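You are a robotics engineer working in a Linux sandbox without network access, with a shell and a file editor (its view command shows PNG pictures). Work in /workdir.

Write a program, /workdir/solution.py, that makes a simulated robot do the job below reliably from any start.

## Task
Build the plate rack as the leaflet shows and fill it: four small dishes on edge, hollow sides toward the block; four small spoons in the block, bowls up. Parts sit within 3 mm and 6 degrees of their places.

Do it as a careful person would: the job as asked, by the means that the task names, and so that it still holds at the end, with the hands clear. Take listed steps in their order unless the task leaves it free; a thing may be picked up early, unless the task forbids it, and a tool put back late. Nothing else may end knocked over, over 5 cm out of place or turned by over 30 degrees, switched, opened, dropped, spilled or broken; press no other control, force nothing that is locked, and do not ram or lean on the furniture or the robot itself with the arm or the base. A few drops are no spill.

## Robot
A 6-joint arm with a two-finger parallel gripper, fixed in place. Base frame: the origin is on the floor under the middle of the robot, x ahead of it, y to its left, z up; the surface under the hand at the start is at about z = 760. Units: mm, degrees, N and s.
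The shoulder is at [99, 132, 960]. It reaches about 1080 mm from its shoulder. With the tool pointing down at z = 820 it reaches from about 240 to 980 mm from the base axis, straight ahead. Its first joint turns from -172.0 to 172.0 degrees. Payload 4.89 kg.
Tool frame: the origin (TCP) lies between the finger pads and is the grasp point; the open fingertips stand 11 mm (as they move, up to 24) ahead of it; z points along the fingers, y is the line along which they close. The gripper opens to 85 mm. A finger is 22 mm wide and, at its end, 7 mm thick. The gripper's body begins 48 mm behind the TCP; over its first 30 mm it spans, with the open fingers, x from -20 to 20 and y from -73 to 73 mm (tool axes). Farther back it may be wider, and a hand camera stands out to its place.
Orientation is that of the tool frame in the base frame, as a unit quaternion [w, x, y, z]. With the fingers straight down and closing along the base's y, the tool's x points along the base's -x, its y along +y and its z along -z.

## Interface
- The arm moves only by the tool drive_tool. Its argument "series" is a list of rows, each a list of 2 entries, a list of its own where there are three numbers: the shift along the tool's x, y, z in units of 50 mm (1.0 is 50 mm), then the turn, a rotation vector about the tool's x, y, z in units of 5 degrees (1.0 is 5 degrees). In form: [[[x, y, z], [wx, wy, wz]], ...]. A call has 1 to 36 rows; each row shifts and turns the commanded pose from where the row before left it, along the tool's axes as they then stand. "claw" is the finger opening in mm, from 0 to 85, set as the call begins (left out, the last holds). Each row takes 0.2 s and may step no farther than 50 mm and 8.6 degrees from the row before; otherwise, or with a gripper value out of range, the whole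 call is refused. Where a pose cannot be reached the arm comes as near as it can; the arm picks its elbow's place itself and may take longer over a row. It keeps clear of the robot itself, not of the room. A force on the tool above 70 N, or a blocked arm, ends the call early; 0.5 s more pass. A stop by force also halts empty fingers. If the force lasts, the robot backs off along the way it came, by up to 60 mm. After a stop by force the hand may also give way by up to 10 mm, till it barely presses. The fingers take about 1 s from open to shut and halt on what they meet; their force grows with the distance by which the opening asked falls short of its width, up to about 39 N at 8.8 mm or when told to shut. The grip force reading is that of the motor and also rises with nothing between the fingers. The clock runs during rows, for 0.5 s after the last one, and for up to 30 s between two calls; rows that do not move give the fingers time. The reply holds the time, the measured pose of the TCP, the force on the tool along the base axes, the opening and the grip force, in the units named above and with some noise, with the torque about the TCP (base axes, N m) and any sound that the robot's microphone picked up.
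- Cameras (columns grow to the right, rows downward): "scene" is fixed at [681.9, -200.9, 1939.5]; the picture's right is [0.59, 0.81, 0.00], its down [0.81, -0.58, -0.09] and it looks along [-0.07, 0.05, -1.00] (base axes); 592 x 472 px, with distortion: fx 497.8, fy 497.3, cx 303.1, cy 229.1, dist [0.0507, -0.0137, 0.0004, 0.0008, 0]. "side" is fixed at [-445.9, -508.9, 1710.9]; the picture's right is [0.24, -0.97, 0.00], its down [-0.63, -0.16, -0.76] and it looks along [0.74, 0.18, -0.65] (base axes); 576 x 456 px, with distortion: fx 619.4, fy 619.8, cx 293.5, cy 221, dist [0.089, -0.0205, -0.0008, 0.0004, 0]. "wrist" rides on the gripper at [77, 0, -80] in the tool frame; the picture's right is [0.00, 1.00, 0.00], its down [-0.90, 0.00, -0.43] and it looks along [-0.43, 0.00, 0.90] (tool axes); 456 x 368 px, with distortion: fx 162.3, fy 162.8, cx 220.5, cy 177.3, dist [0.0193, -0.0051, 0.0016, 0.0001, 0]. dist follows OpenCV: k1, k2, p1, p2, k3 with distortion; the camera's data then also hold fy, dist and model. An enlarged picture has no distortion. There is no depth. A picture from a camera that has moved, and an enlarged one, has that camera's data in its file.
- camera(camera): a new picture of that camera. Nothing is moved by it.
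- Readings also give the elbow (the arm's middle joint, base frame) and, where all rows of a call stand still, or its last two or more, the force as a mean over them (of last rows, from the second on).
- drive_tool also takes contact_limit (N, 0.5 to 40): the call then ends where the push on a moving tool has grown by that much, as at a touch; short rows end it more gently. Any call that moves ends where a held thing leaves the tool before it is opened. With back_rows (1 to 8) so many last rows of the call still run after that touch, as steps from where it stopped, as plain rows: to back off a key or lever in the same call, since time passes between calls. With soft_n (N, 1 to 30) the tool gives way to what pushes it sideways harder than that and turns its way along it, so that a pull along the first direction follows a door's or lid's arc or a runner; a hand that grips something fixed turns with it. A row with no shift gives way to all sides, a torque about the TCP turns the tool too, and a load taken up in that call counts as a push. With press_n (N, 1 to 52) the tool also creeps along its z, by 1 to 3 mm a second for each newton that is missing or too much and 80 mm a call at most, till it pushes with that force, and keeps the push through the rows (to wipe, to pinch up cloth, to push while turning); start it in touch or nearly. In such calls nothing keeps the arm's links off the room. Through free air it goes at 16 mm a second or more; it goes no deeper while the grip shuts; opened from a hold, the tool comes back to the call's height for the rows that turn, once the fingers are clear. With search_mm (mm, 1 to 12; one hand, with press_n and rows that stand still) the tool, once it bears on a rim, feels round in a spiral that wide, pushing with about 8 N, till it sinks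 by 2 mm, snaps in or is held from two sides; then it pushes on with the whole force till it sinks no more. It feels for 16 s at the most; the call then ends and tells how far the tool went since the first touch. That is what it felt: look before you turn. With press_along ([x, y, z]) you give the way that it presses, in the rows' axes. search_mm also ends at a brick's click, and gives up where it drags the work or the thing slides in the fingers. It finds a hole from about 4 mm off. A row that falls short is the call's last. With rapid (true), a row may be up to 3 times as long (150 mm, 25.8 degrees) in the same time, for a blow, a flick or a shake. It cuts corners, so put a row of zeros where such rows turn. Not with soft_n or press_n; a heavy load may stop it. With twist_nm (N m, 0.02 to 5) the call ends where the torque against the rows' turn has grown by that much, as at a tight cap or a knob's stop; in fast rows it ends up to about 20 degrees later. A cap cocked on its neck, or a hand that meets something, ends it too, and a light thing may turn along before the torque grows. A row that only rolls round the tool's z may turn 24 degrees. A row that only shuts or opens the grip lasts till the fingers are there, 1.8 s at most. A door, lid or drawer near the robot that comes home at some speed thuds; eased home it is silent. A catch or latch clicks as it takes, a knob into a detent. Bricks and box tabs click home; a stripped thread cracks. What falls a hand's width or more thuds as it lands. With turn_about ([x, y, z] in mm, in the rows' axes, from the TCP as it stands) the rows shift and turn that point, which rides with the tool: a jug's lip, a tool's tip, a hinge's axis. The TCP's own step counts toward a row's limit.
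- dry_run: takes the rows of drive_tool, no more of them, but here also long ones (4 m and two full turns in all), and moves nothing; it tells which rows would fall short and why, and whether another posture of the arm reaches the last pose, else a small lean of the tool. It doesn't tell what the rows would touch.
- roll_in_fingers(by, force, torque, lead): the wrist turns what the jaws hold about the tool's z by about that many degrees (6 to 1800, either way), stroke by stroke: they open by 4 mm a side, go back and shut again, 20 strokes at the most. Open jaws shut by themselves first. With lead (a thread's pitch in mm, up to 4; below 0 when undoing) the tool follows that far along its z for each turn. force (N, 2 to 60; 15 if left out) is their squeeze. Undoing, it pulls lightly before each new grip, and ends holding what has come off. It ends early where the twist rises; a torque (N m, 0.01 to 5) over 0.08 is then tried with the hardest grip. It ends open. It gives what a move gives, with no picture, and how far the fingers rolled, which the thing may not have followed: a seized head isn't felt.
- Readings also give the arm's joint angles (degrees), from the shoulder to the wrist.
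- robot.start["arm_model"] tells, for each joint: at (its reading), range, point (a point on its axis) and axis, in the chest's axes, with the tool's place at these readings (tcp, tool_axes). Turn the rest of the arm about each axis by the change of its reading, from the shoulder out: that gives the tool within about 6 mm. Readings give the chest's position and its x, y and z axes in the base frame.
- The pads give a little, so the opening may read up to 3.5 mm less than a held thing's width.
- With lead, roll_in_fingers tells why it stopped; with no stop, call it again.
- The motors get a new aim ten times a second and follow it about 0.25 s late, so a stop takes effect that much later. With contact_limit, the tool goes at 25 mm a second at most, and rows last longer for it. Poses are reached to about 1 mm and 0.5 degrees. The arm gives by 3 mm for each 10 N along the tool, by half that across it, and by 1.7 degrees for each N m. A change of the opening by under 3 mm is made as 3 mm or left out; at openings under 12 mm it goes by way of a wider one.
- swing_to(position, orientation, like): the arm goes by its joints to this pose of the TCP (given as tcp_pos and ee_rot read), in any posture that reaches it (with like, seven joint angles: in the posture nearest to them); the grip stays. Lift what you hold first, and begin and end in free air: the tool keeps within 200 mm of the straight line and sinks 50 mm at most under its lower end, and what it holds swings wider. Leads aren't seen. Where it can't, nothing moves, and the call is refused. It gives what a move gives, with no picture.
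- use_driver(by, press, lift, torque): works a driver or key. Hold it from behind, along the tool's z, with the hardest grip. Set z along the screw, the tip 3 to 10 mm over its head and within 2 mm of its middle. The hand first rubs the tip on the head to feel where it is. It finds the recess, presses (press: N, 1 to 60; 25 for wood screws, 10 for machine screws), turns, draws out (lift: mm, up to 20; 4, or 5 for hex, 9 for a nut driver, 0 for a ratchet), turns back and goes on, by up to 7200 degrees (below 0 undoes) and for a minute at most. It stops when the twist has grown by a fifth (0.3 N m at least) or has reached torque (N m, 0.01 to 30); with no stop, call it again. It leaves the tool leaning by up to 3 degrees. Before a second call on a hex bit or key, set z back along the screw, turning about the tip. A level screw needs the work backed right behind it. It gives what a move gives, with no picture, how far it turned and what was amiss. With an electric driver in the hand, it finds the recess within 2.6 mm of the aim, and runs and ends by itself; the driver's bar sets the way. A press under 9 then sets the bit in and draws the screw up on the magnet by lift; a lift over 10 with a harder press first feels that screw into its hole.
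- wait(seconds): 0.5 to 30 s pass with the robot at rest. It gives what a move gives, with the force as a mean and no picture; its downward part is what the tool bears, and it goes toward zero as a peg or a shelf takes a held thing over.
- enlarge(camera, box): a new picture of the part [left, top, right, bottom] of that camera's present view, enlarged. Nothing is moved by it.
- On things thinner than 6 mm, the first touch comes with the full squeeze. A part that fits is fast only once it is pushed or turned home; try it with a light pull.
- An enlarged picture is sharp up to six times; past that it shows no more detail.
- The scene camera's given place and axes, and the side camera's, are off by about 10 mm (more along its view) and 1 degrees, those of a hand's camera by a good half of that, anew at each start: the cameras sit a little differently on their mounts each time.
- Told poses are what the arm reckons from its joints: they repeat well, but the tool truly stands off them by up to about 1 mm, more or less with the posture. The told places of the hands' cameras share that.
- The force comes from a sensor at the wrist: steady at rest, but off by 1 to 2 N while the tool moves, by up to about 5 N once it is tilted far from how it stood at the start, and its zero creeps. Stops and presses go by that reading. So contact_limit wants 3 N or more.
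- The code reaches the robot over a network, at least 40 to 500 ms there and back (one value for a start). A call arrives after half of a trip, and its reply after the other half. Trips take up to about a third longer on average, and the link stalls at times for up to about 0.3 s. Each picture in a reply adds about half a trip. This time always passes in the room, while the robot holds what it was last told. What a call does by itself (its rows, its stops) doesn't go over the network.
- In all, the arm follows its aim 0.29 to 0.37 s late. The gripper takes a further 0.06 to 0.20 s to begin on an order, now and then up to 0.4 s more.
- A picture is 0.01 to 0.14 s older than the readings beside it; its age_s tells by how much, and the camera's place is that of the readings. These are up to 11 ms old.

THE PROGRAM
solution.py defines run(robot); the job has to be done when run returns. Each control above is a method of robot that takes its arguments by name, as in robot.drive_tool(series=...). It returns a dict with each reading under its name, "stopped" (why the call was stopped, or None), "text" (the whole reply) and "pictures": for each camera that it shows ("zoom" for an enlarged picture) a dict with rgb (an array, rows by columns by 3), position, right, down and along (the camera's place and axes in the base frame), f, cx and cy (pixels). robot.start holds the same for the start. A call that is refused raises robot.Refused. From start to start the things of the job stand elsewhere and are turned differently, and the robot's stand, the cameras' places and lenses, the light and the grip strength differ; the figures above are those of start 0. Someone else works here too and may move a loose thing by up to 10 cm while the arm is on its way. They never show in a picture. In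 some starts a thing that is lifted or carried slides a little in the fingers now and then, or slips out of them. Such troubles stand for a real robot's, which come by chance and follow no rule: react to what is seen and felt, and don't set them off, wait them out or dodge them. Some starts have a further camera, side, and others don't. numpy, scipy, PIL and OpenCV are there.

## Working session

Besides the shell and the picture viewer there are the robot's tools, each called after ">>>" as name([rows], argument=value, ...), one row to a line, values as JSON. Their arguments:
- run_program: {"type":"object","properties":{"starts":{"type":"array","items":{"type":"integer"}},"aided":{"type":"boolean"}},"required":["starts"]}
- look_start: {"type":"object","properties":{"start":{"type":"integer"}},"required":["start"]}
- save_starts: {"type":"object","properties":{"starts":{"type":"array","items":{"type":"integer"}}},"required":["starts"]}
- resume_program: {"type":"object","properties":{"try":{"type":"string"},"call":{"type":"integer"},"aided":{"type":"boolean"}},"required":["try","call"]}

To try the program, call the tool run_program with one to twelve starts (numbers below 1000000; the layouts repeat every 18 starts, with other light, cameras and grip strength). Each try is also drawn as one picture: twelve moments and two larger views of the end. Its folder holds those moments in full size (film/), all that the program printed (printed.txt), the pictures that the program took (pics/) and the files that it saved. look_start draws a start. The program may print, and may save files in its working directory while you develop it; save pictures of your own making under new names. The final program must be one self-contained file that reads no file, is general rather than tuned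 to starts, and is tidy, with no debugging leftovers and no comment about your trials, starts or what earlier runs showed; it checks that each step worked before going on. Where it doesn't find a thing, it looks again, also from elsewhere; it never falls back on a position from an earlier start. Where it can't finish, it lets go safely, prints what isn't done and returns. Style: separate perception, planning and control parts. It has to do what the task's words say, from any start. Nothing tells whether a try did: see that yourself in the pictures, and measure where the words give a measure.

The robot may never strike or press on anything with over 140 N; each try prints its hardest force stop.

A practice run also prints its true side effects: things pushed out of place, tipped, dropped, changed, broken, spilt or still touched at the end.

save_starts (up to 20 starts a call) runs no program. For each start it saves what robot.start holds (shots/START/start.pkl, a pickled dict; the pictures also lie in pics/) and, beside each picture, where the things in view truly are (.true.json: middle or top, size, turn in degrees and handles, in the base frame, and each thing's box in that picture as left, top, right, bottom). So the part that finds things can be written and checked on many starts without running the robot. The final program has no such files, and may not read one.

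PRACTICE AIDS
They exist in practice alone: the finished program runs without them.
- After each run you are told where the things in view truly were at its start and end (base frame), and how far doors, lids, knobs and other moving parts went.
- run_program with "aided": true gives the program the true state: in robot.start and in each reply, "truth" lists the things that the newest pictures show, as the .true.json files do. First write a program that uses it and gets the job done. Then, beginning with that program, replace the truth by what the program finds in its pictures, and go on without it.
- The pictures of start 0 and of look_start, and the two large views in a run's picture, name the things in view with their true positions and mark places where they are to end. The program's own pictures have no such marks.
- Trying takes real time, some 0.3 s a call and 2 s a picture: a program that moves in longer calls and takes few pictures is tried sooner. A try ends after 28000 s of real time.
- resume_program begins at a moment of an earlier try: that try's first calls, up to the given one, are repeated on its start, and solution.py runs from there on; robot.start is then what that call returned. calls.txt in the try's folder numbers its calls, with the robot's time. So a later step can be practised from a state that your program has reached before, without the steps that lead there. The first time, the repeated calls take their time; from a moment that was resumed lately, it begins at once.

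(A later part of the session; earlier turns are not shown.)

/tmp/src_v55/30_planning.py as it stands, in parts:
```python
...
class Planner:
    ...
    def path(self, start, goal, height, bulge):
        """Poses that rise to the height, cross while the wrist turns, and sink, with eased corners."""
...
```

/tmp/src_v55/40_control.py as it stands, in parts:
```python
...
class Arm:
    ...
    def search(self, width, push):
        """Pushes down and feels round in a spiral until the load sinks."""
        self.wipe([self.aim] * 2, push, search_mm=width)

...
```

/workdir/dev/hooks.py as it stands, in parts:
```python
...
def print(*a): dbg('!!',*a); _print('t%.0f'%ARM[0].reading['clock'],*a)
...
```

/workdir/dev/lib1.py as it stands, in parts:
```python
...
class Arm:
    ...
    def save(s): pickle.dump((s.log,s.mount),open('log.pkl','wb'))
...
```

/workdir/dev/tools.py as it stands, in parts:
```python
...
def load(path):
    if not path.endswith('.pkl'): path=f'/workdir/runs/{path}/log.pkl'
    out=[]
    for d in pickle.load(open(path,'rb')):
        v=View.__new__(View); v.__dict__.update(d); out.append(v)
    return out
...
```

```bash
cd /workdir; cat src/60_build.py
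```

```text
# ----------------------------------------------------------------------------------------
# The job: building
# ----------------------------------------------------------------------------------------

PATIENCE = 14   # how many mishaps in a row are borne


class Builder:
    """Works through the leaflet's steps."""

    def __init__(self, robot):
        self.arm, self.bench = Arm(robot), Bench()
        self.pilot = Pilot(self.arm, self.bench)
        self.scout = Scout(self.pilot)
        self.plan = self.origin = self.spot = None

    def build(self):
        self.scout.begin()
        mishaps, fewest, upset = 0, len(PLACES), None
        while upset or self.bench.free_places():
            kind = upset or self.bench.next_place().kind
            try:
                if upset:
                    self.recover(kind, give_back=mishaps % 3 == 0)
                else:
                    self.bring(self.bench.next_place())
                upset = None
            except Mishap as mishap:
                print(f'{kind.name.capitalize()}: {mishap}.')
                mishaps, upset = mishaps + 1, kind
                if self.pilot.load:
                    self.spot = self.arm.tool[:3, 3]
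                if mishaps > PATIENCE:
                    raise Mishap(f'a {kind.name} could not be set in') from mishap
            if len(self.bench.free_places()) < fewest:
                mishaps, fewest = 0, len(self.bench.free_places())
        self.pilot.rise()

    def bring(self, place):
        """Fills a place; on the way, things may have to be laid down elsewhere."""
        for _ in range(4):
            if not self.pilot.load:
                self.pick(place)
            if self.plan.direct:
                self.deliver(place)
                return self.release(place)
            self.lay_down()
        raise Mishap('no grasp takes it to its place')

    def holds(self):
        if self.pilot.load is None:
            return False
        least, most = HANDLING[self.pilot.load.kind].width
        return (EMPTY if self.plan.grasp.rough else least) < self.arm.opening < most

    def get_clear(self):
        """Raises the hand; fingers that carry no load are opened first."""
        arm, pilot = self.arm, self.pilot
        arm.rest()
        if arm.opening < EMPTY:
            pilot.load = None
        if not pilot.load and arm.aim[2, 3] < self.bench.table + 300:
            self.let_go(arm.opening + 10)
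        pilot.rise()

    def recover(self, kind, give_back):
        """Gets clear, and looks anew at whatever may have changed.  A badly held load is not carried round for that."""
        pilot = self.pilot
        self.get_clear()
        if pilot.load and (give_back or not self.holds() or not (self.plan.grasp.rough or self.scout.measure_load())):
            self.give_back()
        self.scout.find_base()
        if not pilot.load:
            self.bench.admit(self.scout.review(kind))
            self.scout.survey(kind, self.spot)
            if kind is DIVIDER:
                self.scout.seek_leaning()

    def let_go(self, opening):
        self.arm.grip(min(opening, 85))
        self.pilot.load = None
        self.pilot.withdraw(self.arm.aim @ shift(0, 0, -45))

    def give_back(self):
        """Sets the load down where it was taken, or else on a free spot further along the row."""
        pilot, load, handling = self.pilot, self.pilot.load, HANDLING[self.pilot.load.kind]
        for aside in sorted(range(-240, 241, 30), key=abs):
            tool = shift(aside * self.bench.leaflet[:3, 0]) @ self.origin @ inverse(load.pose)
            bulk = moved_balls(shift(0, 0, 10) @ tool @ load.pose, load.kind.balls)
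            free = distances(bulk, self.bench.things()).min() > 0
            if (free or not aside) and pilot.go(shift(0, 0, handling.lift + 40) @ tool):
                self.spot = tool[:3, 3]
                self.arm.creep(shift(0, 0, -20 if aside else 0) @ tool)
                return self.let_go(max(handling.release, self.arm.opening + 8))
        raise Mishap('no way was found to put it back')

    def pick(self, place):
        """Takes a fallen part if the others are too few, else the nearest that can be taken."""
        bench = self.bench
        self.scout.weed(place.kind)
        things = [thing for thing in bench.loose if thing.kind is place.kind]
        enough = sum(not thing.fallen for thing in things) >= len(bench.free_places(place.kind))

        def rank(thing):
            order = -thing.quality if thing.fallen else apart(thing.pose, bench.base)[0]
            return bench.troubles(thing), thing.fallen == enough, order

        for thing in sorted(things, key=rank):
            if thing in bench.loose and self.scout.inspect(thing):
                plans = GraspPlanner(self.pilot.kinematics, bench, thing).plans(place)
                if self.make_room(thing, place, plans[0].merit if plans else -np.inf) or self.take_by(thing, plans):
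                    return
                if thing.overturned and self.draw_out(thing):
                    if self.take_by(thing, GraspPlanner(self.pilot.kinematics, bench, thing).plans(place)):
                        return
            elif bench.lacks(place.kind):
                self.spot = thing.pose[:3, 3]
                raise Mishap('one is not where it was seen')
        raise Mishap('none can be taken')

    def draw_out(self, dish, opening=20):
        """Draws an overturned dish to where a finger can get under its brim; tells whether there was a way."""
        arm = self.arm
        for tool, motions in itertools.islice(GraspPlanner(self.pilot.kinematics, self.bench, dish).drags(opening), 8):
            if self.pilot.go(shift(0, 0, 25) @ tool, opening):
                self.bench.failed_grasps.append(tool)
                if arm.creep(shift(0, 0, -8) @ tool, push=4):
                    raise Mishap('it is no longer where it was seen')
                arm.wipe([arm.aim] * 5 + [motion @ arm.aim for motion in motions], 7)
                self.pilot.rise()
                dish.pose = motions[-1] @ dish.pose
                self.spot = dish.pose[:3, 3]
                if not self.scout.inspect(dish):
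                    raise Mishap('it did not follow the fingers')
                return True
        return False

    def make_room(self, thing, place, merit):
        """Takes the block away from where it was laid out, if it hems in a fallen thing; tells whether it did."""
        bench, kinematics = self.bench, self.pilot.kinematics
        blocks = [other for other in bench.loose if other.kind is BLOCK and other is not thing and not other.fallen]
        if not blocks or not thing.fallen or merit > -12:
            return False
        plans = GraspPlanner(kinematics, bench, thing, blocks[0]).plans(place)
        return bool(plans) and plans[0].merit > merit + 10 and self.scout.inspect(blocks[0]) \
            and self.take_by(blocks[0], GraspPlanner(kinematics, bench, blocks[0]).asides())

    def take_by(self, thing, plans):
        """Takes a thing by the first plan to which there is a route, at best one whose goal is surely in reach.

        Tells whether there was one.
        """
        base, plans = self.bench.base, plans[:8]
        sure = (plan for plan in plans if self.pilot.reaches(base @ plan.goal @ inverse(plan.grasp.held)))
        for plan in itertools.chain(sure, plans):
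            if self.pilot.go(thing.pose @ plan.grasp.tool @ shift(0, 0, -40), plan.grasp.opening):
                self.take(thing, plan)
                return True
        return False

    def take(self, thing, plan):
        arm, bench, handling, grasp = self.arm, self.bench, HANDLING[thing.kind], plan.grasp
        tool, self.spot = thing.pose @ grasp.tool, thing.pose[:3, 3]
        bench.failed_grasps.append(tool)
        self.scout.confirm(thing)
        near = tool @ shift(0, 0, -fingertip(grasp.opening) - 4)
        arm.move(near, 8)
        arm.settle(near, [[0, 0, fingertip(grasp.opening)]])
        if not arm.creep(tool, grasp.slack):
            raise Mishap('the fingers met something beside it')
        held = shift((inverse(arm.tool) @ tool)[:3, 3] * [1, 0, 1]) @ grasp.held
        self.plan, self.origin = plan, arm.tool @ held
        bench.loose.remove(thing)
        if not thing.fallen:
            bench.vacated.append(thing)
        for nip in grasp.nips:
            arm.grip(nip)
            if arm.reading['grip_force'] < 12:
                break
            self.hoist([shift(0, 0, 15)])
        arm.grip(0)
        if not self.hoist(plan.way_up):
            raise Mishap('it does not come up')
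        self.pilot.load = Thing(thing.kind, held)
        arm.move(shift(0, 0, handling.lift - 25) @ arm.aim, 15)
        if not self.holds():
            raise Mishap('it is not in the fingers as it should be')
        if not grasp.rough:
            self.scout.check_load()
        bench.failed_grasps.pop()

    def hoist(self, motions):
        arm = self.arm
        return arm.follow(lines([arm.aim] + [motion @ arm.aim for motion in motions], 5, 3), contact_limit=12)

    def lay_down(self):
        """Lays the load on its rest."""
        load, rest = self.pilot.load, self.bench.base @ self.plan.goal
        for _ in range(2):
            if not self.pilot.go(shift(0, 0, 28) @ rest @ inverse(load.pose)):
                raise Mishap('no way was found to lay it down')
            if not self.plan.grasp.rough:
                self.scout.check_load()
        self.arm.creep(shift(0, 0, -3) @ rest @ inverse(load.pose), push=4)
        self.let_go(self.plan.grasp.opening)
        self.bench.loose.append(Thing(load.kind, rest, FALLEN[load.kind], SURE))

    def deliver(self, place):
        arm, load, handling, base = self.arm, self.pilot.load, HANDLING[place.kind], self.bench.base

        def carrying(along, up, across=0.0):
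            return base @ shift(along, across, up) @ self.plan.goal @ inverse(load.pose)

        if not self.pilot.go(carrying(*handling.way_in[0])):
            raise Mishap('no way was found to carry it')
        if place.kind is SPOON:
            base = self.scout.sight_slots()
        else:
            self.scout.follow_base(3 if place.kind is DISH else 0)
            base = self.bench.base
        self.scout.check_load()
        if Planner(self.pilot.kinematics, self.bench.solids()).clearance(carrying(0, 0)) < -15:
            raise Mishap('it sits too far off in the fingers')
        *approach, (ahead, high), (_, low) = handling.way_in
        for step in approach:
            self.edge_in(carrying(*step))
        for along, across in handling.tries:
            self.edge_in(carrying(ahead + along, high, across))
            sunk = self.lower(carrying(along, low, across), carrying(along, handling.short, across), along < 5)
            if sunk and self.scout.load_stays(place):
                return
            arm.move(shift(0, 0, carrying(0, high)[2, 3] - arm.aim[2, 3]) @ arm.aim, 6)
            if handling.search:
                self.scout.follow_base()
                base = self.bench.base
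            self.scout.check_load()
        raise Mishap('it does not go in')

    def edge_in(self, goal):
        if not self.arm.creep(goal, 4):
            raise Mishap('it met something on its way in')

    def lower(self, over, goal, on_seat):
        """Feels the load down; tells whether it went into its seat.  One that touches early has slid in the fingers."""
        arm, load, handling = self.arm, self.pilot.load, HANDLING[self.pilot.load.kind]
        arm.creep(over)
        if arm.tool[2, 3] < over[2, 3] + 2:
            hull = load.kind.hull(load.pose)
            arm.settle(over, hull[np.argsort(apply(over, hull)[:, 2])[:4]])
            sunk = arm.creep(goal, handling.slack, handling.push)
            if not sunk and on_seat and handling.search and self.holds():
                arm.search(handling.search, handling.push)
        if arm.opening < handling.width[0]:
            raise Mishap('it has left the fingers')
        early, down = arm.tool[2, 3] - over[2, 3] + OVER, downhill(arm.tool)
        if early > 20:
            raise Mishap('it met something on its way in')
        if early > 2 and down[2] < -0.3:
            load.pose = inverse(arm.tool) @ shift(min(early / -down[2], 15) * down) @ arm.tool @ load.pose
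        return on_seat and apart(arm.tool, goal)[0] < handling.slack

    def release(self, place):
        bench = self.bench
        self.let_go(HANDLING[place.kind].release)
        bench.built.append(place)
        self.spot = (bench.base @ place.pose)[:3, 3]
        if HANDLING[place.kind].search:
            self.scout.follow_base()
        filled = len(bench.built)
        self.scout.review(place.kind)
        if len(bench.built) < filled:
            raise Mishap('one is not in its place')
        if not bench.free_places(place.kind):
            bench.loose = [thing for thing in bench.loose if thing.kind is not place.kind]

    def give_up(self):
        """Sets down what is held, where it was taken or else right here, and takes the hand clear."""
        arm, pilot = self.arm, self.pilot
        with suppress(Mishap):
            self.get_clear()
            if pilot.load:
                self.give_back()
        with suppress(Mishap):
            if pilot.load:
                arm.creep(shift(0, 0, self.bench.table + 25 - arm.aim[2, 3]) @ arm.aim, push=4)
                self.let_go(arm.opening + 10)
            pilot.rise()


def run(robot):
    builder = Builder(robot)
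    try:
        builder.build()
    except Mishap as mishap:
        builder.give_up()
        left = Counter(place.kind.name for place in builder.bench.free_places())
        missing = ', '.join(f'{count} x {name}' for name, count in left.items()) or 'nothing'
        print(f'Not done, since {mishap}. Not on the rack: {missing}.')
```

```bash
cd /workdir; python3 - <<'E'
from PIL import Image, ImageDraw
import glob, re
for run in ('063','064'):
    ds=sorted(glob.glob(f'runs/{run}_start*'))
    W,H=420,340
    M=Image.new('RGB',(W*4,H*3))
    for i,d in enumerate(ds):
        fs=sorted(glob.glob(d+'/pics/*.png'), key=lambda f:int(re.search(r'/(\d+)_',f.split('pics')[1]).group(1)))
        im=Image.open(fs[-1]).convert('RGB')
        im.thumbnail((W,H))
        M.paste(im,((i%4)*W,(i//4)*H))
        ImageDraw.Draw(M).text(((i%4)*W+3,(i//4)*H+3),d[-3:],fill=(255,255,0))
    M.save(f'/tmp/end_{run}.png')
E
```

```text
(no output)
```

View /tmp/end_064.png

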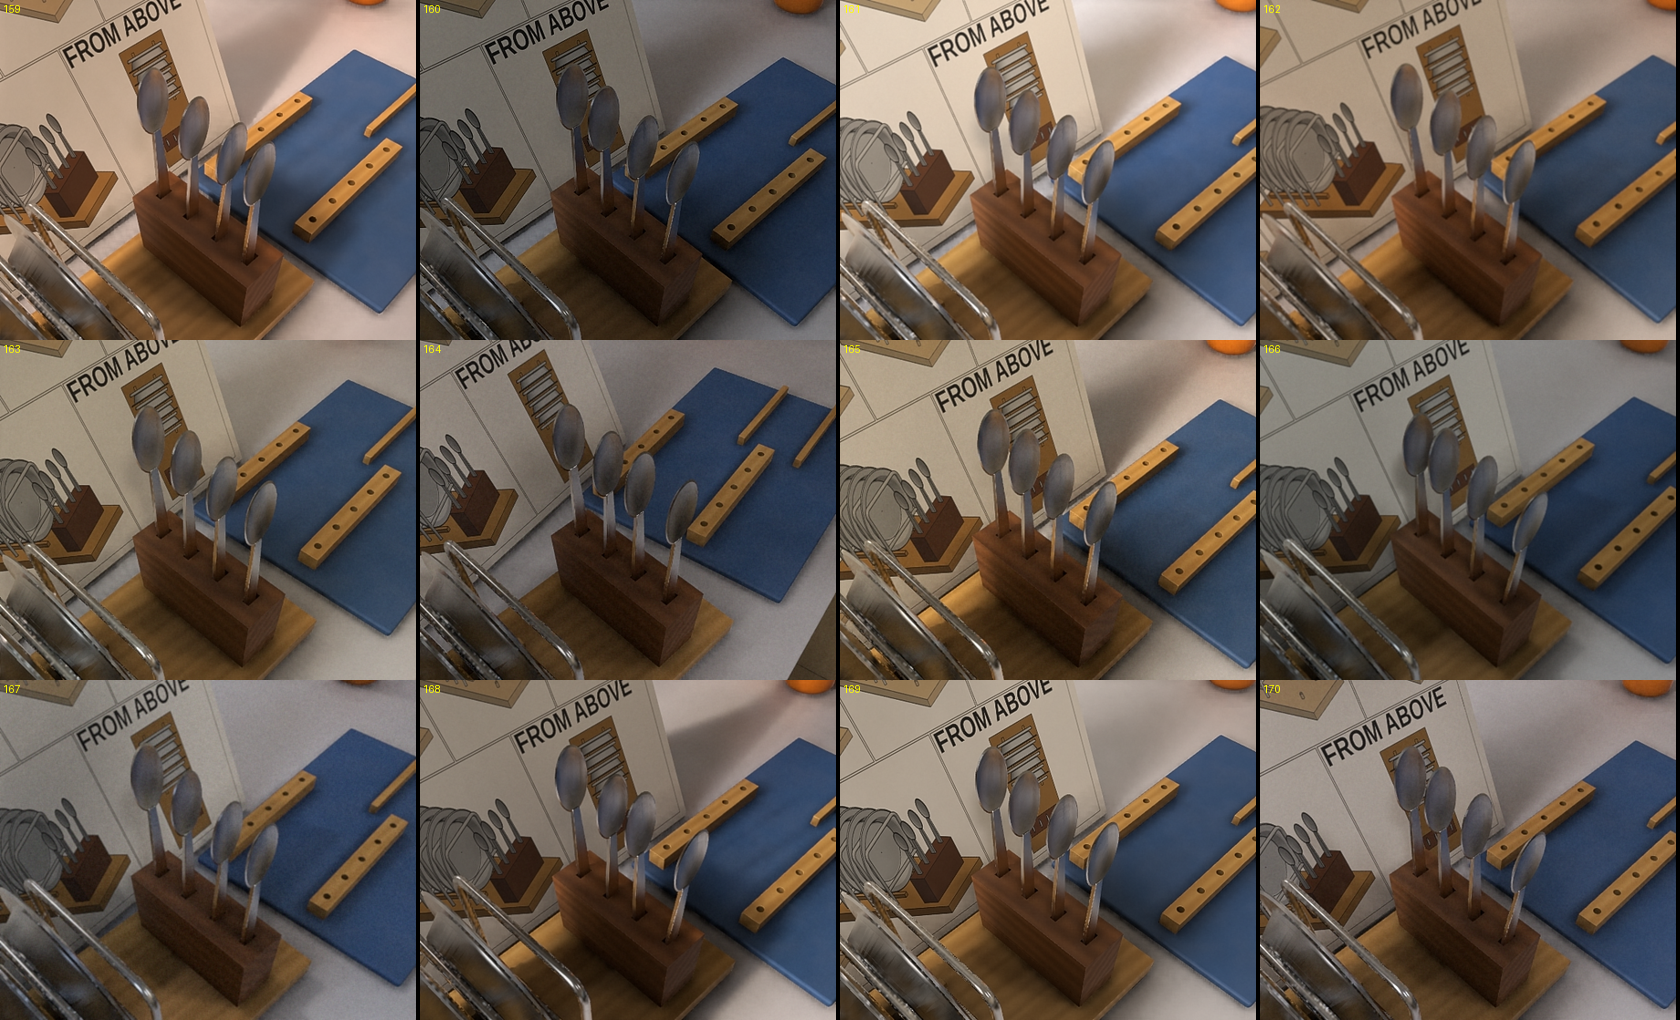

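```bash
cd /workdir; cat > /tmp/ends.py <<'E'
import numpy as np
# start: base, 5 dividers, 4 dishes, block, 4 spoons (true end middles, x y)
D={
159:"629 -259 721 -171 700 -192 678 -213 656 -233 632 -256 690 -198 648 -241 712 -177 670 -221 564 -322 595 -356 573 -332 552 -310 535 -291",
160:"624 -334 713 -242 692 -263 671 -285 650 -307 627 -330 705 -251 643 -316 683 -272 663 -293 561 -398 594 -432 574 -411 552 -388 530 -369",
161:"539 -295 627 -202 606 -224 586 -246 565 -268 543 -291 596 -231 556 -275 618 -210 578 -254 477 -361 512 -393 489 -373 468 -352 447 -332",
162:"606 -216 691 -120 671 -142 651 -165 632 -188 610 -212 662 -150 624 -196 685 -130 644 -173 547 -283 583 -316 559 -295 537 -275 515 -256",
163:"534 -216 630 -131 607 -151 585 -171 562 -191 538 -213 599 -161 554 -199 622 -140 577 -181 466 -276 498 -312 477 -289 458 -266 438 -244",
164:"525 -202 631 -129 606 -147 581 -164 557 -181 529 -199 596 -153 547 -187 621 -136 571 -169 451 -254 479 -294 460 -267 444 -245 427 -220",
165:"544 -233 635 -143 614 -164 593 -185 571 -206 548 -230 606 -172 563 -215 626 -150 583 -194 481 -296 513 -328 493 -309 473 -288 451 -267",
166:"653 -338 746 -250 724 -271 702 -292 681 -312 657 -335 715 -278 670 -318 737 -257 693 -298 589 -401 619 -432 600 -414 580 -391 557 -367",
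167:"652 -336 749 -253 726 -273 703 -292 681 -312 656 -333 716 -278 673 -321 739 -258 693 -298 583 -394 615 -431 594 -407 574 -382 555 -361",
168:"509 -268 600 -179 578 -200 557 -221 535 -242 510 -267 570 -208 527 -250 590 -185 549 -229 445 -332 478 -366 455 -342 436 -324 413 -299",
169:"580 -269 671 -179 650 -200 628 -222 607 -243 584 -266 643 -210 622 -231 663 -188 598 -250 516 -333 549 -366 529 -344 507 -324 486 -303",
170:"615 -163 706 -72 685 -94 663 -115 642 -136 619 -159 676 -102 634 -144 697 -80 654 -122 552 -226 585 -260 565 -240 544 -218 520 -193",
}
P={k:np.array(v.split(),float).reshape(-1,2) for k,v in D.items()}
if __name__=='__main__':
    np.set_printoptions(precision=1,suppress=True,linewidth=200)
    A=[]
    for k,p in P.items():
        x=p[10]-p[1]; x/=np.linalg.norm(x); y=np.array([-x[1],x[0]])
        l=np.c_[(p-p[0])@x,(p-p[0])@y]
        dv=l[1:6]-np.c_[[-125,-95,-65,-35,-5],np.zeros(5)]
        ds=l[6:10][np.argsort(l[6:10,0])]-np.c_[np.array([-125,-95,-65,-35])+13.7,np.zeros(4)]
        bl=l[10]-[90,0]
        sp=l[11:][np.argsort(l[11:,1])]-np.c_[np.full(4,90),[-45,-15,15,45]]
        A.append((dv,ds,bl,sp))
        print(k,'div x',dv[:,0],'dish x',ds[:,0],'y',ds[:,1],'block',bl,'spoon',np.hypot(*sp.T))
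    for i,n in enumerate(('div','dish','block','spoon')):
        a=np.array([r[i] for r in A]); print(n,'mean',a.mean(0).T,'norm mean',np.hypot(a[...,0],a[...,1]).mean().round(1),'max',np.hypot(a[...,0],a[...,1]).max().round(1))
E
python3 /tmp/ends.py; python3 - <<'E'
import sys; sys.path.insert(0,'/tmp')
from ends import P
from PIL import Image, ImageDraw
import glob, re, json, numpy as np
W,H=420,340
M=Image.new('RGB',(W*4,H*3))
for i,(k,p) in enumerate(P.items()):
    d=f'/workdir/runs/064_start{k}'
    fs=sorted(glob.glob(d+'/pics/*.png'), key=lambda f:int(re.search(r'/(\d+)_',f.split('pics')[1]).group(1)))
    c=np.r_[p[6:10].mean(0),850]
    best=None
    for f in fs:
        try: j=json.load(open(f[:-4]+'.json'))
        except Exception: continue
        if 'zoom' not in f: continue
        v=c-np.array(j['position']); z=v@j['along']
        if z<=0: continue
        im=Image.open(f); u=j['cx']+j['f']*(v@j['right'])/z; w=j['cy']+j['f']*(v@j['down'])/z
        if abs(u/im.width-.5)<.16 and abs(w/im.height-.5)<.2 and z<500: best=f
    im=Image.open(best).convert('RGB'); im.thumbnail((W,H))
    M.paste(im,((i%4)*W,(i//4)*H)); ImageDraw.Draw(M).text(((i%4)*W+3,(i//4)*H+3),f'{k} {best[-13:]}',fill=(255,255,0))
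M.save('/tmp/dish_064.png')
E
```

```text
159 div x [-2.3 -2.6 -2.2 -2.5  0.8] dish x [-5.4 -5.  -4.6 -4.9] y [-1.6 -1.7  1.   0.2] block [0.5 0.3] spoon [2.9 1.8 1.5 2.2]
160 div x [-3.  -3.3 -2.9 -2.5  0. ] dish x [-4.7 -4.3 -5.3 -4.9] y [ 0.1 -1.  -0.7  1. ] block [-0.2 -0.5] spoon [2.2 1.6 2.9 2.2]
161 div x [-3.  -2.6 -2.9 -2.5 -0.7] dish x [-4.7 -4.4 -5.3 -4.9] y [-0.9 -2.5  0.2 -1.4] block [0.6 0.2] spoon [3.5 2.5 2.4 2.6]
162 div x [-3.2 -3.5 -3.  -3.2 -0.6] dish x [-5.5 -5.2 -6.1 -5.6] y [ 2.3 -1.7  0.   0.2] block [-0.7  0.1] spoon [3.3 2.4 2.1 4. ]
163 div x [-3.2 -2.7 -3.  -2.5  0. ] dish x [-5.  -3.8 -4.1 -4.9] y [1.4 1.9 2.3 0.5] block [ 0.7 -0.1] spoon [2.4 2.1 2.2 3.1]
164 div x [-3.7 -2.9 -2.7 -3.3  0. ] dish x [-5.2 -5.  -5.3 -5.3] y [ 0.5  0.3 -0.9  0.2] block [0.4 0.5] spoon [4.  4.3 1.4 4.3]
165 div x [-3.  -3.3 -3.6 -3.2  0. ] dish x [-5.4 -5.7 -3.9 -4.9] y [-1.1  0.4 -0.2  0.6] block [-0.9  0.3] spoon [3.6 4.1 3.  1.2]
166 div x [-3.  -2.6 -2.2 -3.2  0. ] dish x [-5.4 -5.  -5.3 -4.8] y [-0.2 -0.3 -1.1 -2.6] block [-0.2  1. ] spoon [1.  2.7 3.2 0.9]
167 div x [-2.7 -2.2 -2.4 -2.6  0. ] dish x [-5.5 -5.  -4.5 -4.4] y [-3.1 -2.8 -2.4  2.2] block [ 0.1 -0.5] spoon [1.3 0.9 1.6 3.5]
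168 div x [-2.3 -1.9 -2.2 -1.8  3.6] dish x [-4.7 -4.3 -4.6 -4.2] y [-2.2  0.2  0.3 -0.2] block [0.5 0.6] spoon [0.4 3.8 0.5 3.1]
169 div x [-3.  -3.3 -2.2 -2.5  0. ] dish x [-4.7 -5.  -5.3 -4.9] y [ 1.   2.5  2.6 -0.8] block [0.5 0.3] spoon [2.9 2.6 2.5 2. ]
170 div x [-3.7 -3.3 -2.9 -3.2 -0.7] dish x [-5.4 -5.  -5.3 -5.6] y [-0.7  0.  -1.4  0. ] block [-0.9  0. ] spoon [1.9 3.8 4.1 2.4]
div mean [[-3.  -2.9 -2.7 -2.7  0.2]
 [ 0.2  0.2  0.3  0.3  0.2]] norm mean 2.5 max 3.7
dish mean [[-5.1 -4.8 -5.  -4.9]
 [-0.4 -0.4 -0.   0. ]] norm mean 5.1 max 6.3
block mean [0.  0.2] norm mean 0.7 max 1.1
spoon mean [[ 0.  -0.   0.3  0.3]
 [ 2.   2.2  1.9  2.3]] norm mean 2.5 max 4.3
```

View /tmp/dish_064.png

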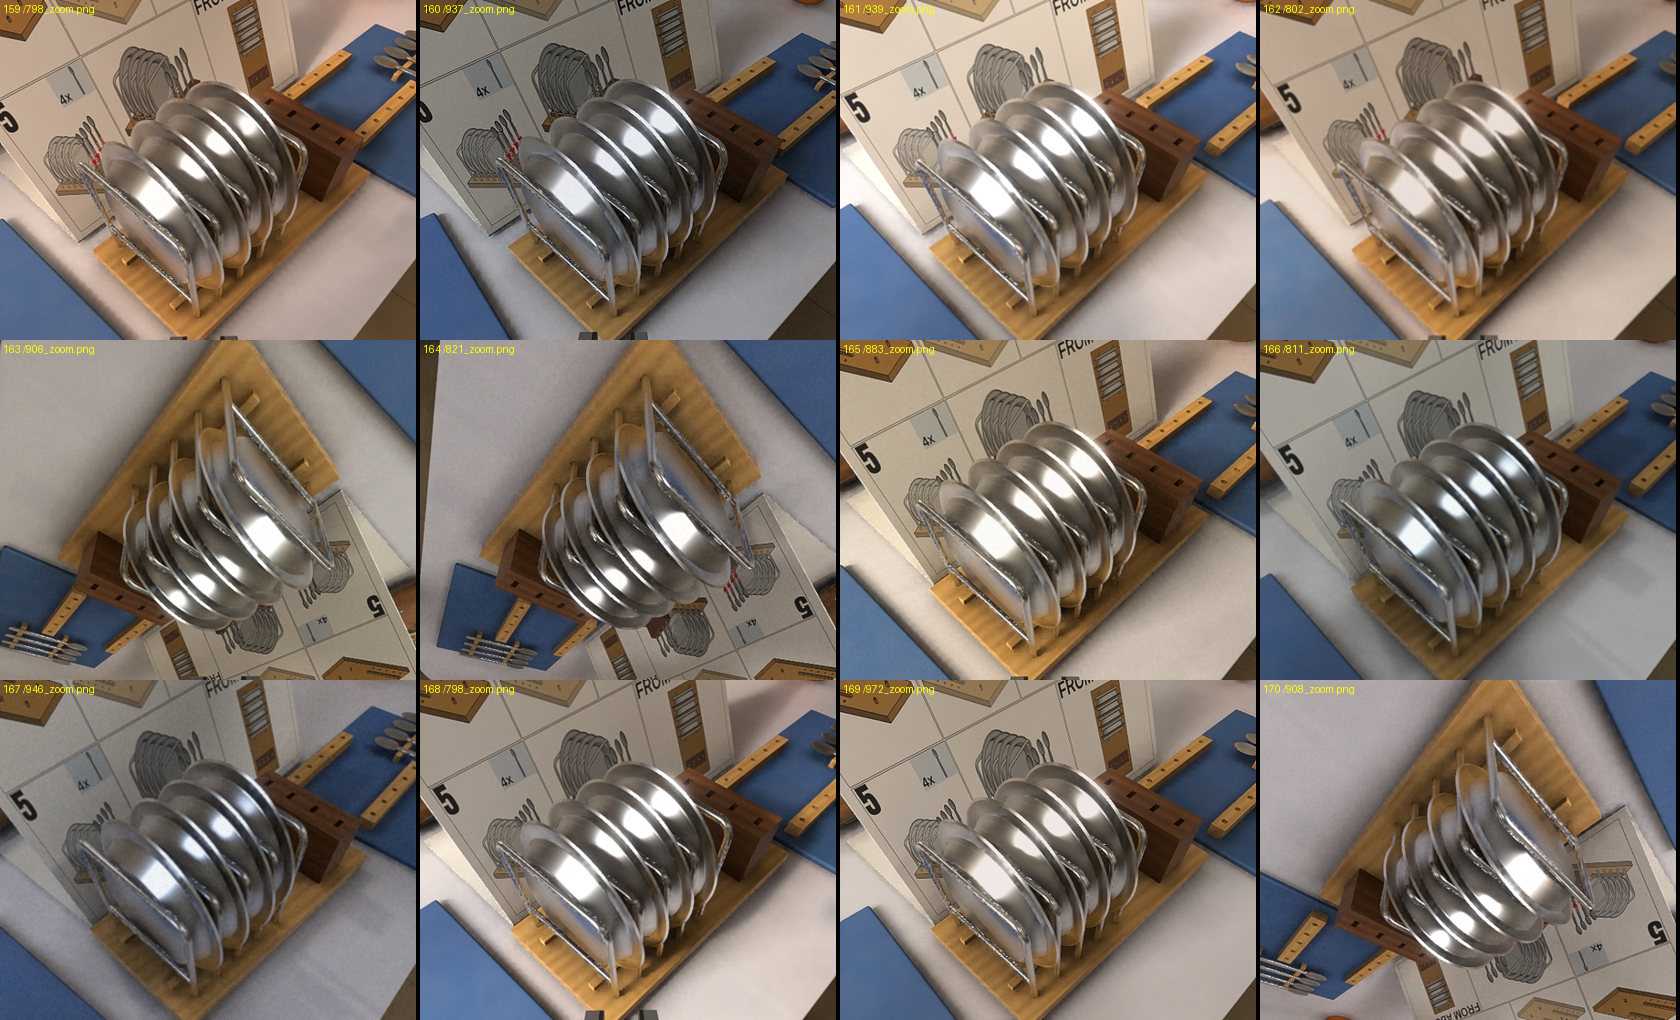

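```bash
cd /workdir; ls; cat dev/mk.sh dev/none.py; cat dev/hooks.py; cat dev/resume.py; cat dev/e61.py; head -c 900 $(ls shots/*/pics/*side.true.json shots/*/*.true.json 2>/dev/null | head -1); grep -il "lean" dev/e*.py dev/x*.py
```

```text
dev
mont.py
pics
runs
shots
solution.py
src
start0
tab.py
#!/bin/bash
# dev/mk.sh experiment.py : all of src, hooks, then the experiment's run()
cd /workdir
(cat src/[0-9]*.py dev/hooks.py; cat $1) > solution.py && python3 -c "import solution"



import pickle,sys,time,random,base64,zlib
np.set_printoptions(precision=2,suppress=True,linewidth=170)
U=unit([-1,-1,0]); V=unit([1,-1,0])
STUCK=[]; LOG=[]; DBG=[]; ARM=[None]; CALLS=[0]; CHECKPOINTS=[]; RESUME=None
DROPS={}; DROP=[None]; RNG=random.Random(); ONLY=None; EXTRA=None
KINDS={k.name:k for k in (BASE,LEAFLET,DIVIDER,BLOCK,DISH,SPOON)}; ALL=list(PLACES); SKIP=False; TRUTH={}
def dbg(*a): DBG.append('t%.0f '%(ARM[0].reading['clock'] if ARM[0] else 0)+' '.join(str(x) for x in a))
class Counting:
    def __init__(s,r): s.r=r
    def __getattr__(s,n):
        x=getattr(s.r,n)
        if n in('start','Refused'): return x
        def f(*a,**k):
            CALLS[0]+=1; r=x(*a,**k)
            if n=='enlarge':
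                for t in r.get('truth') or []: TRUTH[(t['name'],*(int(c//6) for c in t['centre']))]=t
            return r
        return f
_look=Camera.look
def look(self,points):
    v=_look(self,points); v.clock=self.arm.reading['clock']; v.fits=[]; v.index=len(LOG); v.caller=sys._getframe(1).f_code.co_name; v.caller=sys._getframe(2).f_code.co_name.replace('measure_load','check_load') if v.caller=='view_load' else v.caller; LOG.append(v)
    if len(LOG)>25: LOG[-25].__dict__.pop('slopes',None)
    return v
Camera.look=look
_init=Arm.__init__
def init(self,robot): _init(self,robot); ARM[0]=self
Arm.__init__=init
NAMES={id(k.outline):k.name for k in KINDS.values()}
_fit=fit
def fit(views,outline,guess,*a,**k):
    r=_fit(views,outline,guess,*a,**k); who=sys._getframe(1).f_code.co_name
    if who=='<genexpr>': who='confirm' if sys._getframe(2).f_code.co_name=='confirm' else 'inspect'
    if who=='measure': who='inspect'
    elif who=='inspect': who='attempt'
    if who not in('find_front','<listcomp>','examine','attempt','fit_standing','inspect','fit_leaning'):
        for v in views:
            if hasattr(v,'fits') and len(v.fits)<40: v.fits.append((outline,r.pose,r.quality))
        E=inverse(guess)@r.pose
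        dbg('  fit',who,NAMES.get(id(outline),len(outline)),[getattr(v,'index','') for v in views],'q%.2f n%d'%(r.quality,r.shown),E[:3,3],rotation_vector(E),*((r.pose[:3,3].round(),'tilt %.0f'%angle_between(r.pose[:3,2],UP)) if who=='inspect' else ()))
    return r
_stock=Scout.take_stock
def take_stock(self,*a):
    t=time.process_time(); _stock(self,*a)
    for v in LOG: v.__dict__.pop('slopes',None)
    dbg('  stock %.0fs'%(time.process_time()-t),' '.join('%s%s %.2f(%d,%d,%d)'%(x.kind.name[:3],'' if x.lie is LAID_OUT.get(x.kind) else '*',x.quality,*x.pose[:3,3]) for x in self.bench.loose))
Scout.take_stock=take_stock
_cal=calibrate
def calibrate(s,b):
    r=_cal(s,b); E=inverse(HAND_CAMERA)@r[0]; dbg('calibrated',[len(x[2]) for x in s],E[:3,3],rotation_vector(E),'base',r[1][:3,3],'%.2f'%bearing(r[1][:3,0]),'err %.2f'%r[2]); return r
def say(a,t=''):
    r=a.reading; dbg(t,np.array(r['tcp_pos']),'F',r.get('mean force',r['wrist_force']),'w',r['width'],'g',r['grip_force'],('force' if 'as much as was asked' in (r['stopped'] or '') else (r['stopped'] or '')[:50]),r.get('sound',''))
_follow=Arm.follow
def follow(self,poses,**k):
    if DROP[0] is not None and len(poses)>1 and 'search_mm' not in k and 'claw' not in k:
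        lengths=np.cumsum([sum(apart(a,b)) for a,b in zip([self.aim]+poses,poses)]); n=int(np.searchsorted(lengths,DROP[0])); DROP[0]-=lengths[-1]
        if DROP[0]<0:
            DROP[0]=None; _follow(self,poses[:n],**k); p=self.aim[:3,3].round()
            _follow(self,poses[n:n+4],claw=min(self.opening+9,85)); _follow(self,[self.aim],claw=0); _follow(self,[self.aim])
            self.reading['stopped']='the held thing left the tool (made)'; self.aim=self.tool; print('DROP made at',p); return False
    r=_follow(self,poses,**k)
    if (not r and ('contact_limit' not in k or 'left' in self.reading['stopped']) and 'search_mm' not in k) or self.reading.get('sound'): say(self,'  stop '+str(k))
    return r
Arm.follow=follow
_cf=Arm.can_follow
def can_follow(self,poses):
    r=_cf(self,poses)
    if not r: dbg('dry run refused',poses[-1][:3,3])
    return r
Arm.can_follow=can_follow
_go=Pilot.go
def go(self,goal,*a,**k):
    r=_go(self,goal,*a,**k)
    if not r: dbg('no route',sys._getframe(1).f_code.co_name,goal[:3,3],'%.0f %.0f'%(self.planner.clearance(self.arm.aim,self.extras()),self.planner.clearance(goal,self.extras()))); STUCK.append(([tuple(x) for x in self.bench.solids()],self.arm.aim,goal,self.extras(*a),self.load and (self.load.kind.name,self.load.pose)))
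    return r
Pilot.go=go
def save_log():
    pickle.dump(STUCK,open('stuck.pkl','wb')); pickle.dump(CHECKPOINTS,open('checkpoints.pkl','wb'))
    pickle.dump([{k:x for k,x in v.__dict__.items() if k!='slopes'} for v in LOG],open('log.pkl','wb'))
    open('debug.txt','w').write('\n'.join(DBG)+'\n')
_creep=Arm.creep
def creep(self,goal,*a,**k):
    r=_creep(self,goal,*a,**k); dbg('  creep',r,self.tool[:3,3]-goal[:3,3],'F',self.reading['wrist_force']); return r
Arm.creep=creep
_grip=Arm.grip
def grip(self,o):
    if o>9: DROP[0]=None
    _grip(self,o); say(self,'grip %g'%o)
    if sys._getframe(1).f_code.co_name=='take' and DROP[0] is None and o==0:
        n,p,lo,hi=DROPS.get(TAKEN[0].name,(0,0,0,0))
        if n and RNG.random()<p: DROPS[TAKEN[0].name]=(n-1,p,lo,hi); DROP[0]=RNG.uniform(lo,hi)
Arm.grip=grip
TAKEN=[None]
def pack(t): return (t.kind.name,t.pose,None if t.lie is None else t.lie is LAID_OUT.get(t.kind),t.quality)
def unpack(x): k=KINDS[x[0]]; return Thing(k,x[1],None if x[2] is None else (LAID_OUT if x[2] else FALLEN)[k],x[3])
def checkpoint(b,what):
    e=b.bench
    CHECKPOINTS.append(dict(call=CALLS[0],what=what,clock=b.arm.reading['clock'],kin={k:([tuple(s) for s in x] if k=='stand' else x) for k,x in b.pilot.kinematics.__dict__.items()},mount=b.scout.camera.mount,
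        table=e.table,front=e.front,base=e.base,leaflet=e.leaflet,built=[ALL.index(p) for p in e.built],loose=[pack(t) for t in e.loose],vacated=[pack(t) for t in e.vacated],row=list(e.row),
        phantoms=[pack(t) for t in e.phantoms],failed=list(e.failed_grasps),load=b.pilot.load and pack(b.pilot.load),origin=b.origin,spot=b.spot,plan=b.plan and (b.plan.merit,tuple(b.plan.grasp),*b.plan[2:])))
    return '#%d'%(len(CHECKPOINTS)-1)
for _n in ('pick','take','lay_down','deliver','release','recover'):
    def _wrap(f,n):
        def g(self,*a,**k):
            if n=='take': TAKEN[0]=a[0].kind
            dbg('==',n,getattr(a[0],'kind',a[0]).name if a else '','w',self.arm.opening,checkpoint(self,n) if n in('pick','recover') else '',
                *(('merit %.0f'%a[1].merit,'direct' if a[1].direct else 'rest %s'%a[1].goal[:2,3].round(),'z',a[1].grasp.tool[:3,2],'at',a[1].grasp.tool[:3,3].round()) if n=='take' else ()))
            r=f(self,*a,**k)
            if n=='release' and EXTRA: EXTRA(self,*a)
            return r
        return g
    setattr(Builder,_n,_wrap(getattr(Builder,_n),_n))
def restore(b,c):
    e=b.bench; e.table,e.base,e.leaflet,e.row,e.failed_grasps=c['table'],c['base'],c['leaflet'],c['row'],c['failed']
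    e.front=c.get('front',e.leaflet@shift(0,-284.5,0))
    e.built=[ALL[i] for i in c['built']]; e.loose=[unpack(x) for x in c['loose']]; e.phantoms=[unpack(x) for x in c['phantoms']]; e.vacated=[unpack(x) for x in c['vacated']]
    b.scout.camera.mount=c['mount']; b.pilot.load=c['load'] and unpack(c['load']); b.origin=c['origin']; b.spot=c['spot']; b.plan=c['plan'] and Plan(c['plan'][0],Grasp(*c['plan'][1]),*c['plan'][2:])
_run=run
def run(robot):
    RNG.seed(str(robot.start['tcp_pos'])+str(DROPS))
    if RESUME:
        c=pickle.loads(zlib.decompress(base64.b64decode(RESUME))); CALLS[0]=c['call']
        def kin(self,start): self.__dict__.update(c['kin']); self.stand=[Solid(*s) for s in self.stand]
        Kinematics.__init__=kin; Scout.begin=lambda self:None
        _b=Builder.build; _r=Builder.bring; todo=[c['what']=='recover']
        def build(self): restore(self,c); _b(self)
        def bring(self,place):
            if todo[0]: todo[0]=False; raise Mishap('resumed')
            _r(self,place)
        Builder.build=build; Builder.bring=bring
    if ONLY: PLACES[:]=[p for p in PLACES if p.kind.name in ONLY]
    if SKIP:
        _c=Builder.build
        def build2(self):
            while True:
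                try: return _c(self)
                except Mishap as m:
                    if 'could not be set' not in str(m) or 'divider' in str(m) or 'block' in str(m): raise
                    print('SKIP',m); self.give_up(); self.pilot.load=None; PLACES.remove(self.bench.next_place()); Scout.begin=lambda self:None
        Builder.build=build2
    try: _run(Counting(robot))
    finally: save_log()
_fl=fit_held
def fit_held(view,kind,where,play):
    r=_fl(view,kind,where,play); E=inverse(where)@r.pose; p=apply(inverse(where)@view.tool,[0,0,18]); dbg('  load [%d] q%.2f'%(view.index,r.quality),apply(E,p)-p,rotation_vector(E))
    view.fits[:]=[(held_outline(kind,r.pose,view),r.pose,r.quality)]; return r
_search=Arm.search
def search(self,*a): p=self.tool[:3,3]; _search(self,*a); dbg('  search',self.tool[:3,3]-p)
Arm.search=search
_wipe=Arm.wipe
def wipe(self,poses,*a,**k):
    p=self.tool[:3,3]; _wipe(self,poses,*a,**k)
    if not k: dbg('  wipe',self.tool[:3,3]-p,'asked',poses[-1][:3,3]-p); say(self)
Arm.wipe=wipe
_print=print
def print(*a): dbg('!!',*a); _print('t%.0f'%ARM[0].reading['clock'],*a)
_stands=fit_standing; QS=[]
def fit_standing(views,place,base):
    r=_stands(views,place,base); QS.append(r); return r
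_review=Scout.review
def review(self,kind):
    n=len(LOG); was=''.join('x' if p in self.bench.built else '-' for p in PLACES if p.kind is kind); del QS[:]; r=_review(self,kind)
    dbg('  review',kind.name,list(range(n,len(LOG))),was,*['%.2f'%q.quality for q in QS])
    for v in LOG[n:]: v.fits[:]=[(kind.outline,q.pose,q.quality) for q in QS]
    return r
Scout.review=review
_measure=measure
def measure(views,thing):
    r=_measure(views,thing); E=inverse(thing.pose)@r.pose
    for v in views: v.fits[:]=[(thing.kind.outline,r.pose,r.quality)]
    dbg('  fit inspect',thing.kind.name+'*'*thing.fallen,[v.index for v in views],'q%.2f n%d'%(r.quality,r.shown),E[:3,3].round(),rotation_vector(E).round(),r.pose[:3,3].round(),'tilt %.0f'%angle_between(r.pose[:3,2],UP)); return r
_survey=Scout.survey
def survey(self,upset=None,spot=None):
    TRUTH.clear(); _survey(self,upset,spot)
    if upset and TRUTH:
        known=[p.points.mean(0) for p in self.bench.rack() if p.kind is upset]
        dbg('  truth',' '.join('(%d,%d,%d) tilt %d'%(*t['centre'],t['tilt']) for t in TRUTH.values() if t['name'] in('wire divider','spoon block','small steel dish','small steel spoon') and t['name'].endswith(upset.name) and all(np.hypot(*(k-t['centre'])[:2])>14 for k in known)))
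Scout.survey=survey
_reaches=Pilot.reaches
def reaches(self,goal):
    r=_reaches(self,goal)
    if not r: dbg('  unreachable',goal[:3,3],goal[:3,2])
    return r
Pilot.reaches=reaches
_leaning=fit_leaning; LEANS=[]
def fit_leaning(views,support,table):
    r=_leaning(views,support,table); LEANS.append(r)
    for v in views: v.fits[:]=[(WIRES,r.pose,r.quality)] if r.quality>=max(x.quality for x in LEANS) else v.fits
    dbg('  leaning',[v.index for v in views],'q%.2f'%r.quality,apply(r.pose,[0,0,-62.3]).round(),'tilt %.0f'%angle_between(r.pose[:3,2],UP)); return r
_side=Scout.side_views
def side_views(*a): del LEANS[:]; return _side(*a)
Scout.side_views=side_views
"""dev/resume.py RUN checkpoint [experiment.py]: builds solution.py for resume_program"""
import pickle,sys,base64,zlib,os
c=pickle.load(open(f'/workdir/runs/{sys.argv[1]}/checkpoints.pkl','rb'))[int(sys.argv[2])]
open('/tmp/resume.py','w').write((open(sys.argv[3]).read() if len(sys.argv)>3 else '')+'\nRESUME=%r\n'%base64.b64encode(zlib.compress(pickle.dumps(c))))
os.system('/workdir/dev/mk.sh /tmp/resume.py'); print('call',c['call'],c['what'],'clock',c['clock'])
os.system(f"grep -E '^ *({c['call']-1}|{c['call']}|{c['call']+1})\\b' /workdir/runs/{sys.argv[1]}/calls.txt | cut -c1-90")
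ONLY=('divider','block','dish'); DONE=[]
_deliver=Builder.deliver
def deliver(self,place):
    if place.kind is not DISH or place in DONE: return _deliver(self,place)
    DONE.append(place); bench,load=self.bench,self.pilot.load
    brim=unit(apply(inverse(load.pose),[0,0,0])*[1,1,0])
    for k in range(3000):
        x,y=RNG.uniform(-450,330),RNG.uniform(-225,20)
        flat=bench.leaflet@shift(x,y,11)@turn(UP,RNG.uniform(0,360))@turn(EX,180)
        out=flat[:3,:3]@brim
        where=turn_at(apply(flat,-RIM*brim),np.cross(out,UP),33)@flat
        if distances(moved_balls(where,DISH.balls),bench.things()).min()<4: continue
        if distances(moved_balls(shift(0,0,26)@flat,DISH.balls),bench.things()).min()<0: continue
        tool=where@inverse(load.pose)
        if Planner(self.pilot.kinematics,bench.solids()).clearance(tool)>8 and self.pilot.go(shift(0,0,30)@tool): break
    else: return _deliver(self,place)
    self.arm.creep(tool,push=4); self.spot=flat[:3,3]; self.let_go(20)
    raise Mishap('overturned (made) at %.0f %.0f'%(x,y))
Builder.deliver=deliver
{"time_s": 0.0, "things": [{"name": "plate rack base", "centre": [606.0, -216.0, 776.0], "size": [300.0, 150.0, 32.0], "yaw": -131.0, "tilt": 0, "foot_top_z": [760.0, 792.0], "box": [223, 175, 350, 266]}, {"name": "wire divider", "centre": [464.0, -384.0, 833.0], "size": [6.0, 124.0, 130.0], "yaw": -135.0, "tilt": 3, "foot_top_z": [768.0, 898.0], "box": [319, 223, 373, 282]}, {"name": "wire divider", "centre": [442.0, -407.0, 833.0], "size": [6.0, 124.0, 130.0], "yaw": -135.0, "tilt": 3, "foot_top_z": [768.0, 898.0], "box": [328, 232, 383, 292]}, {"name": "wire divider", "centre": [419.0, -429.0, 833.0], "size": [6.0, 124.0, 130.0], "yaw": -135.0, "tilt": 3, "foot_top_z": [768.0, 898.0], "box": [336, 241, 393, 302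]}, {"name": "wire divider", "centre": [396.0, -452.0, 833.0], "size": [6.0, 124.0, 130.0], "yaw": -135.0, "tilt": 3, "foot_top_z": [768.0, 898.0], "box": [346, 251, 403, 313]},dev/e10.py
dev/e56.py
dev/e57.py
dev/e8.py
```

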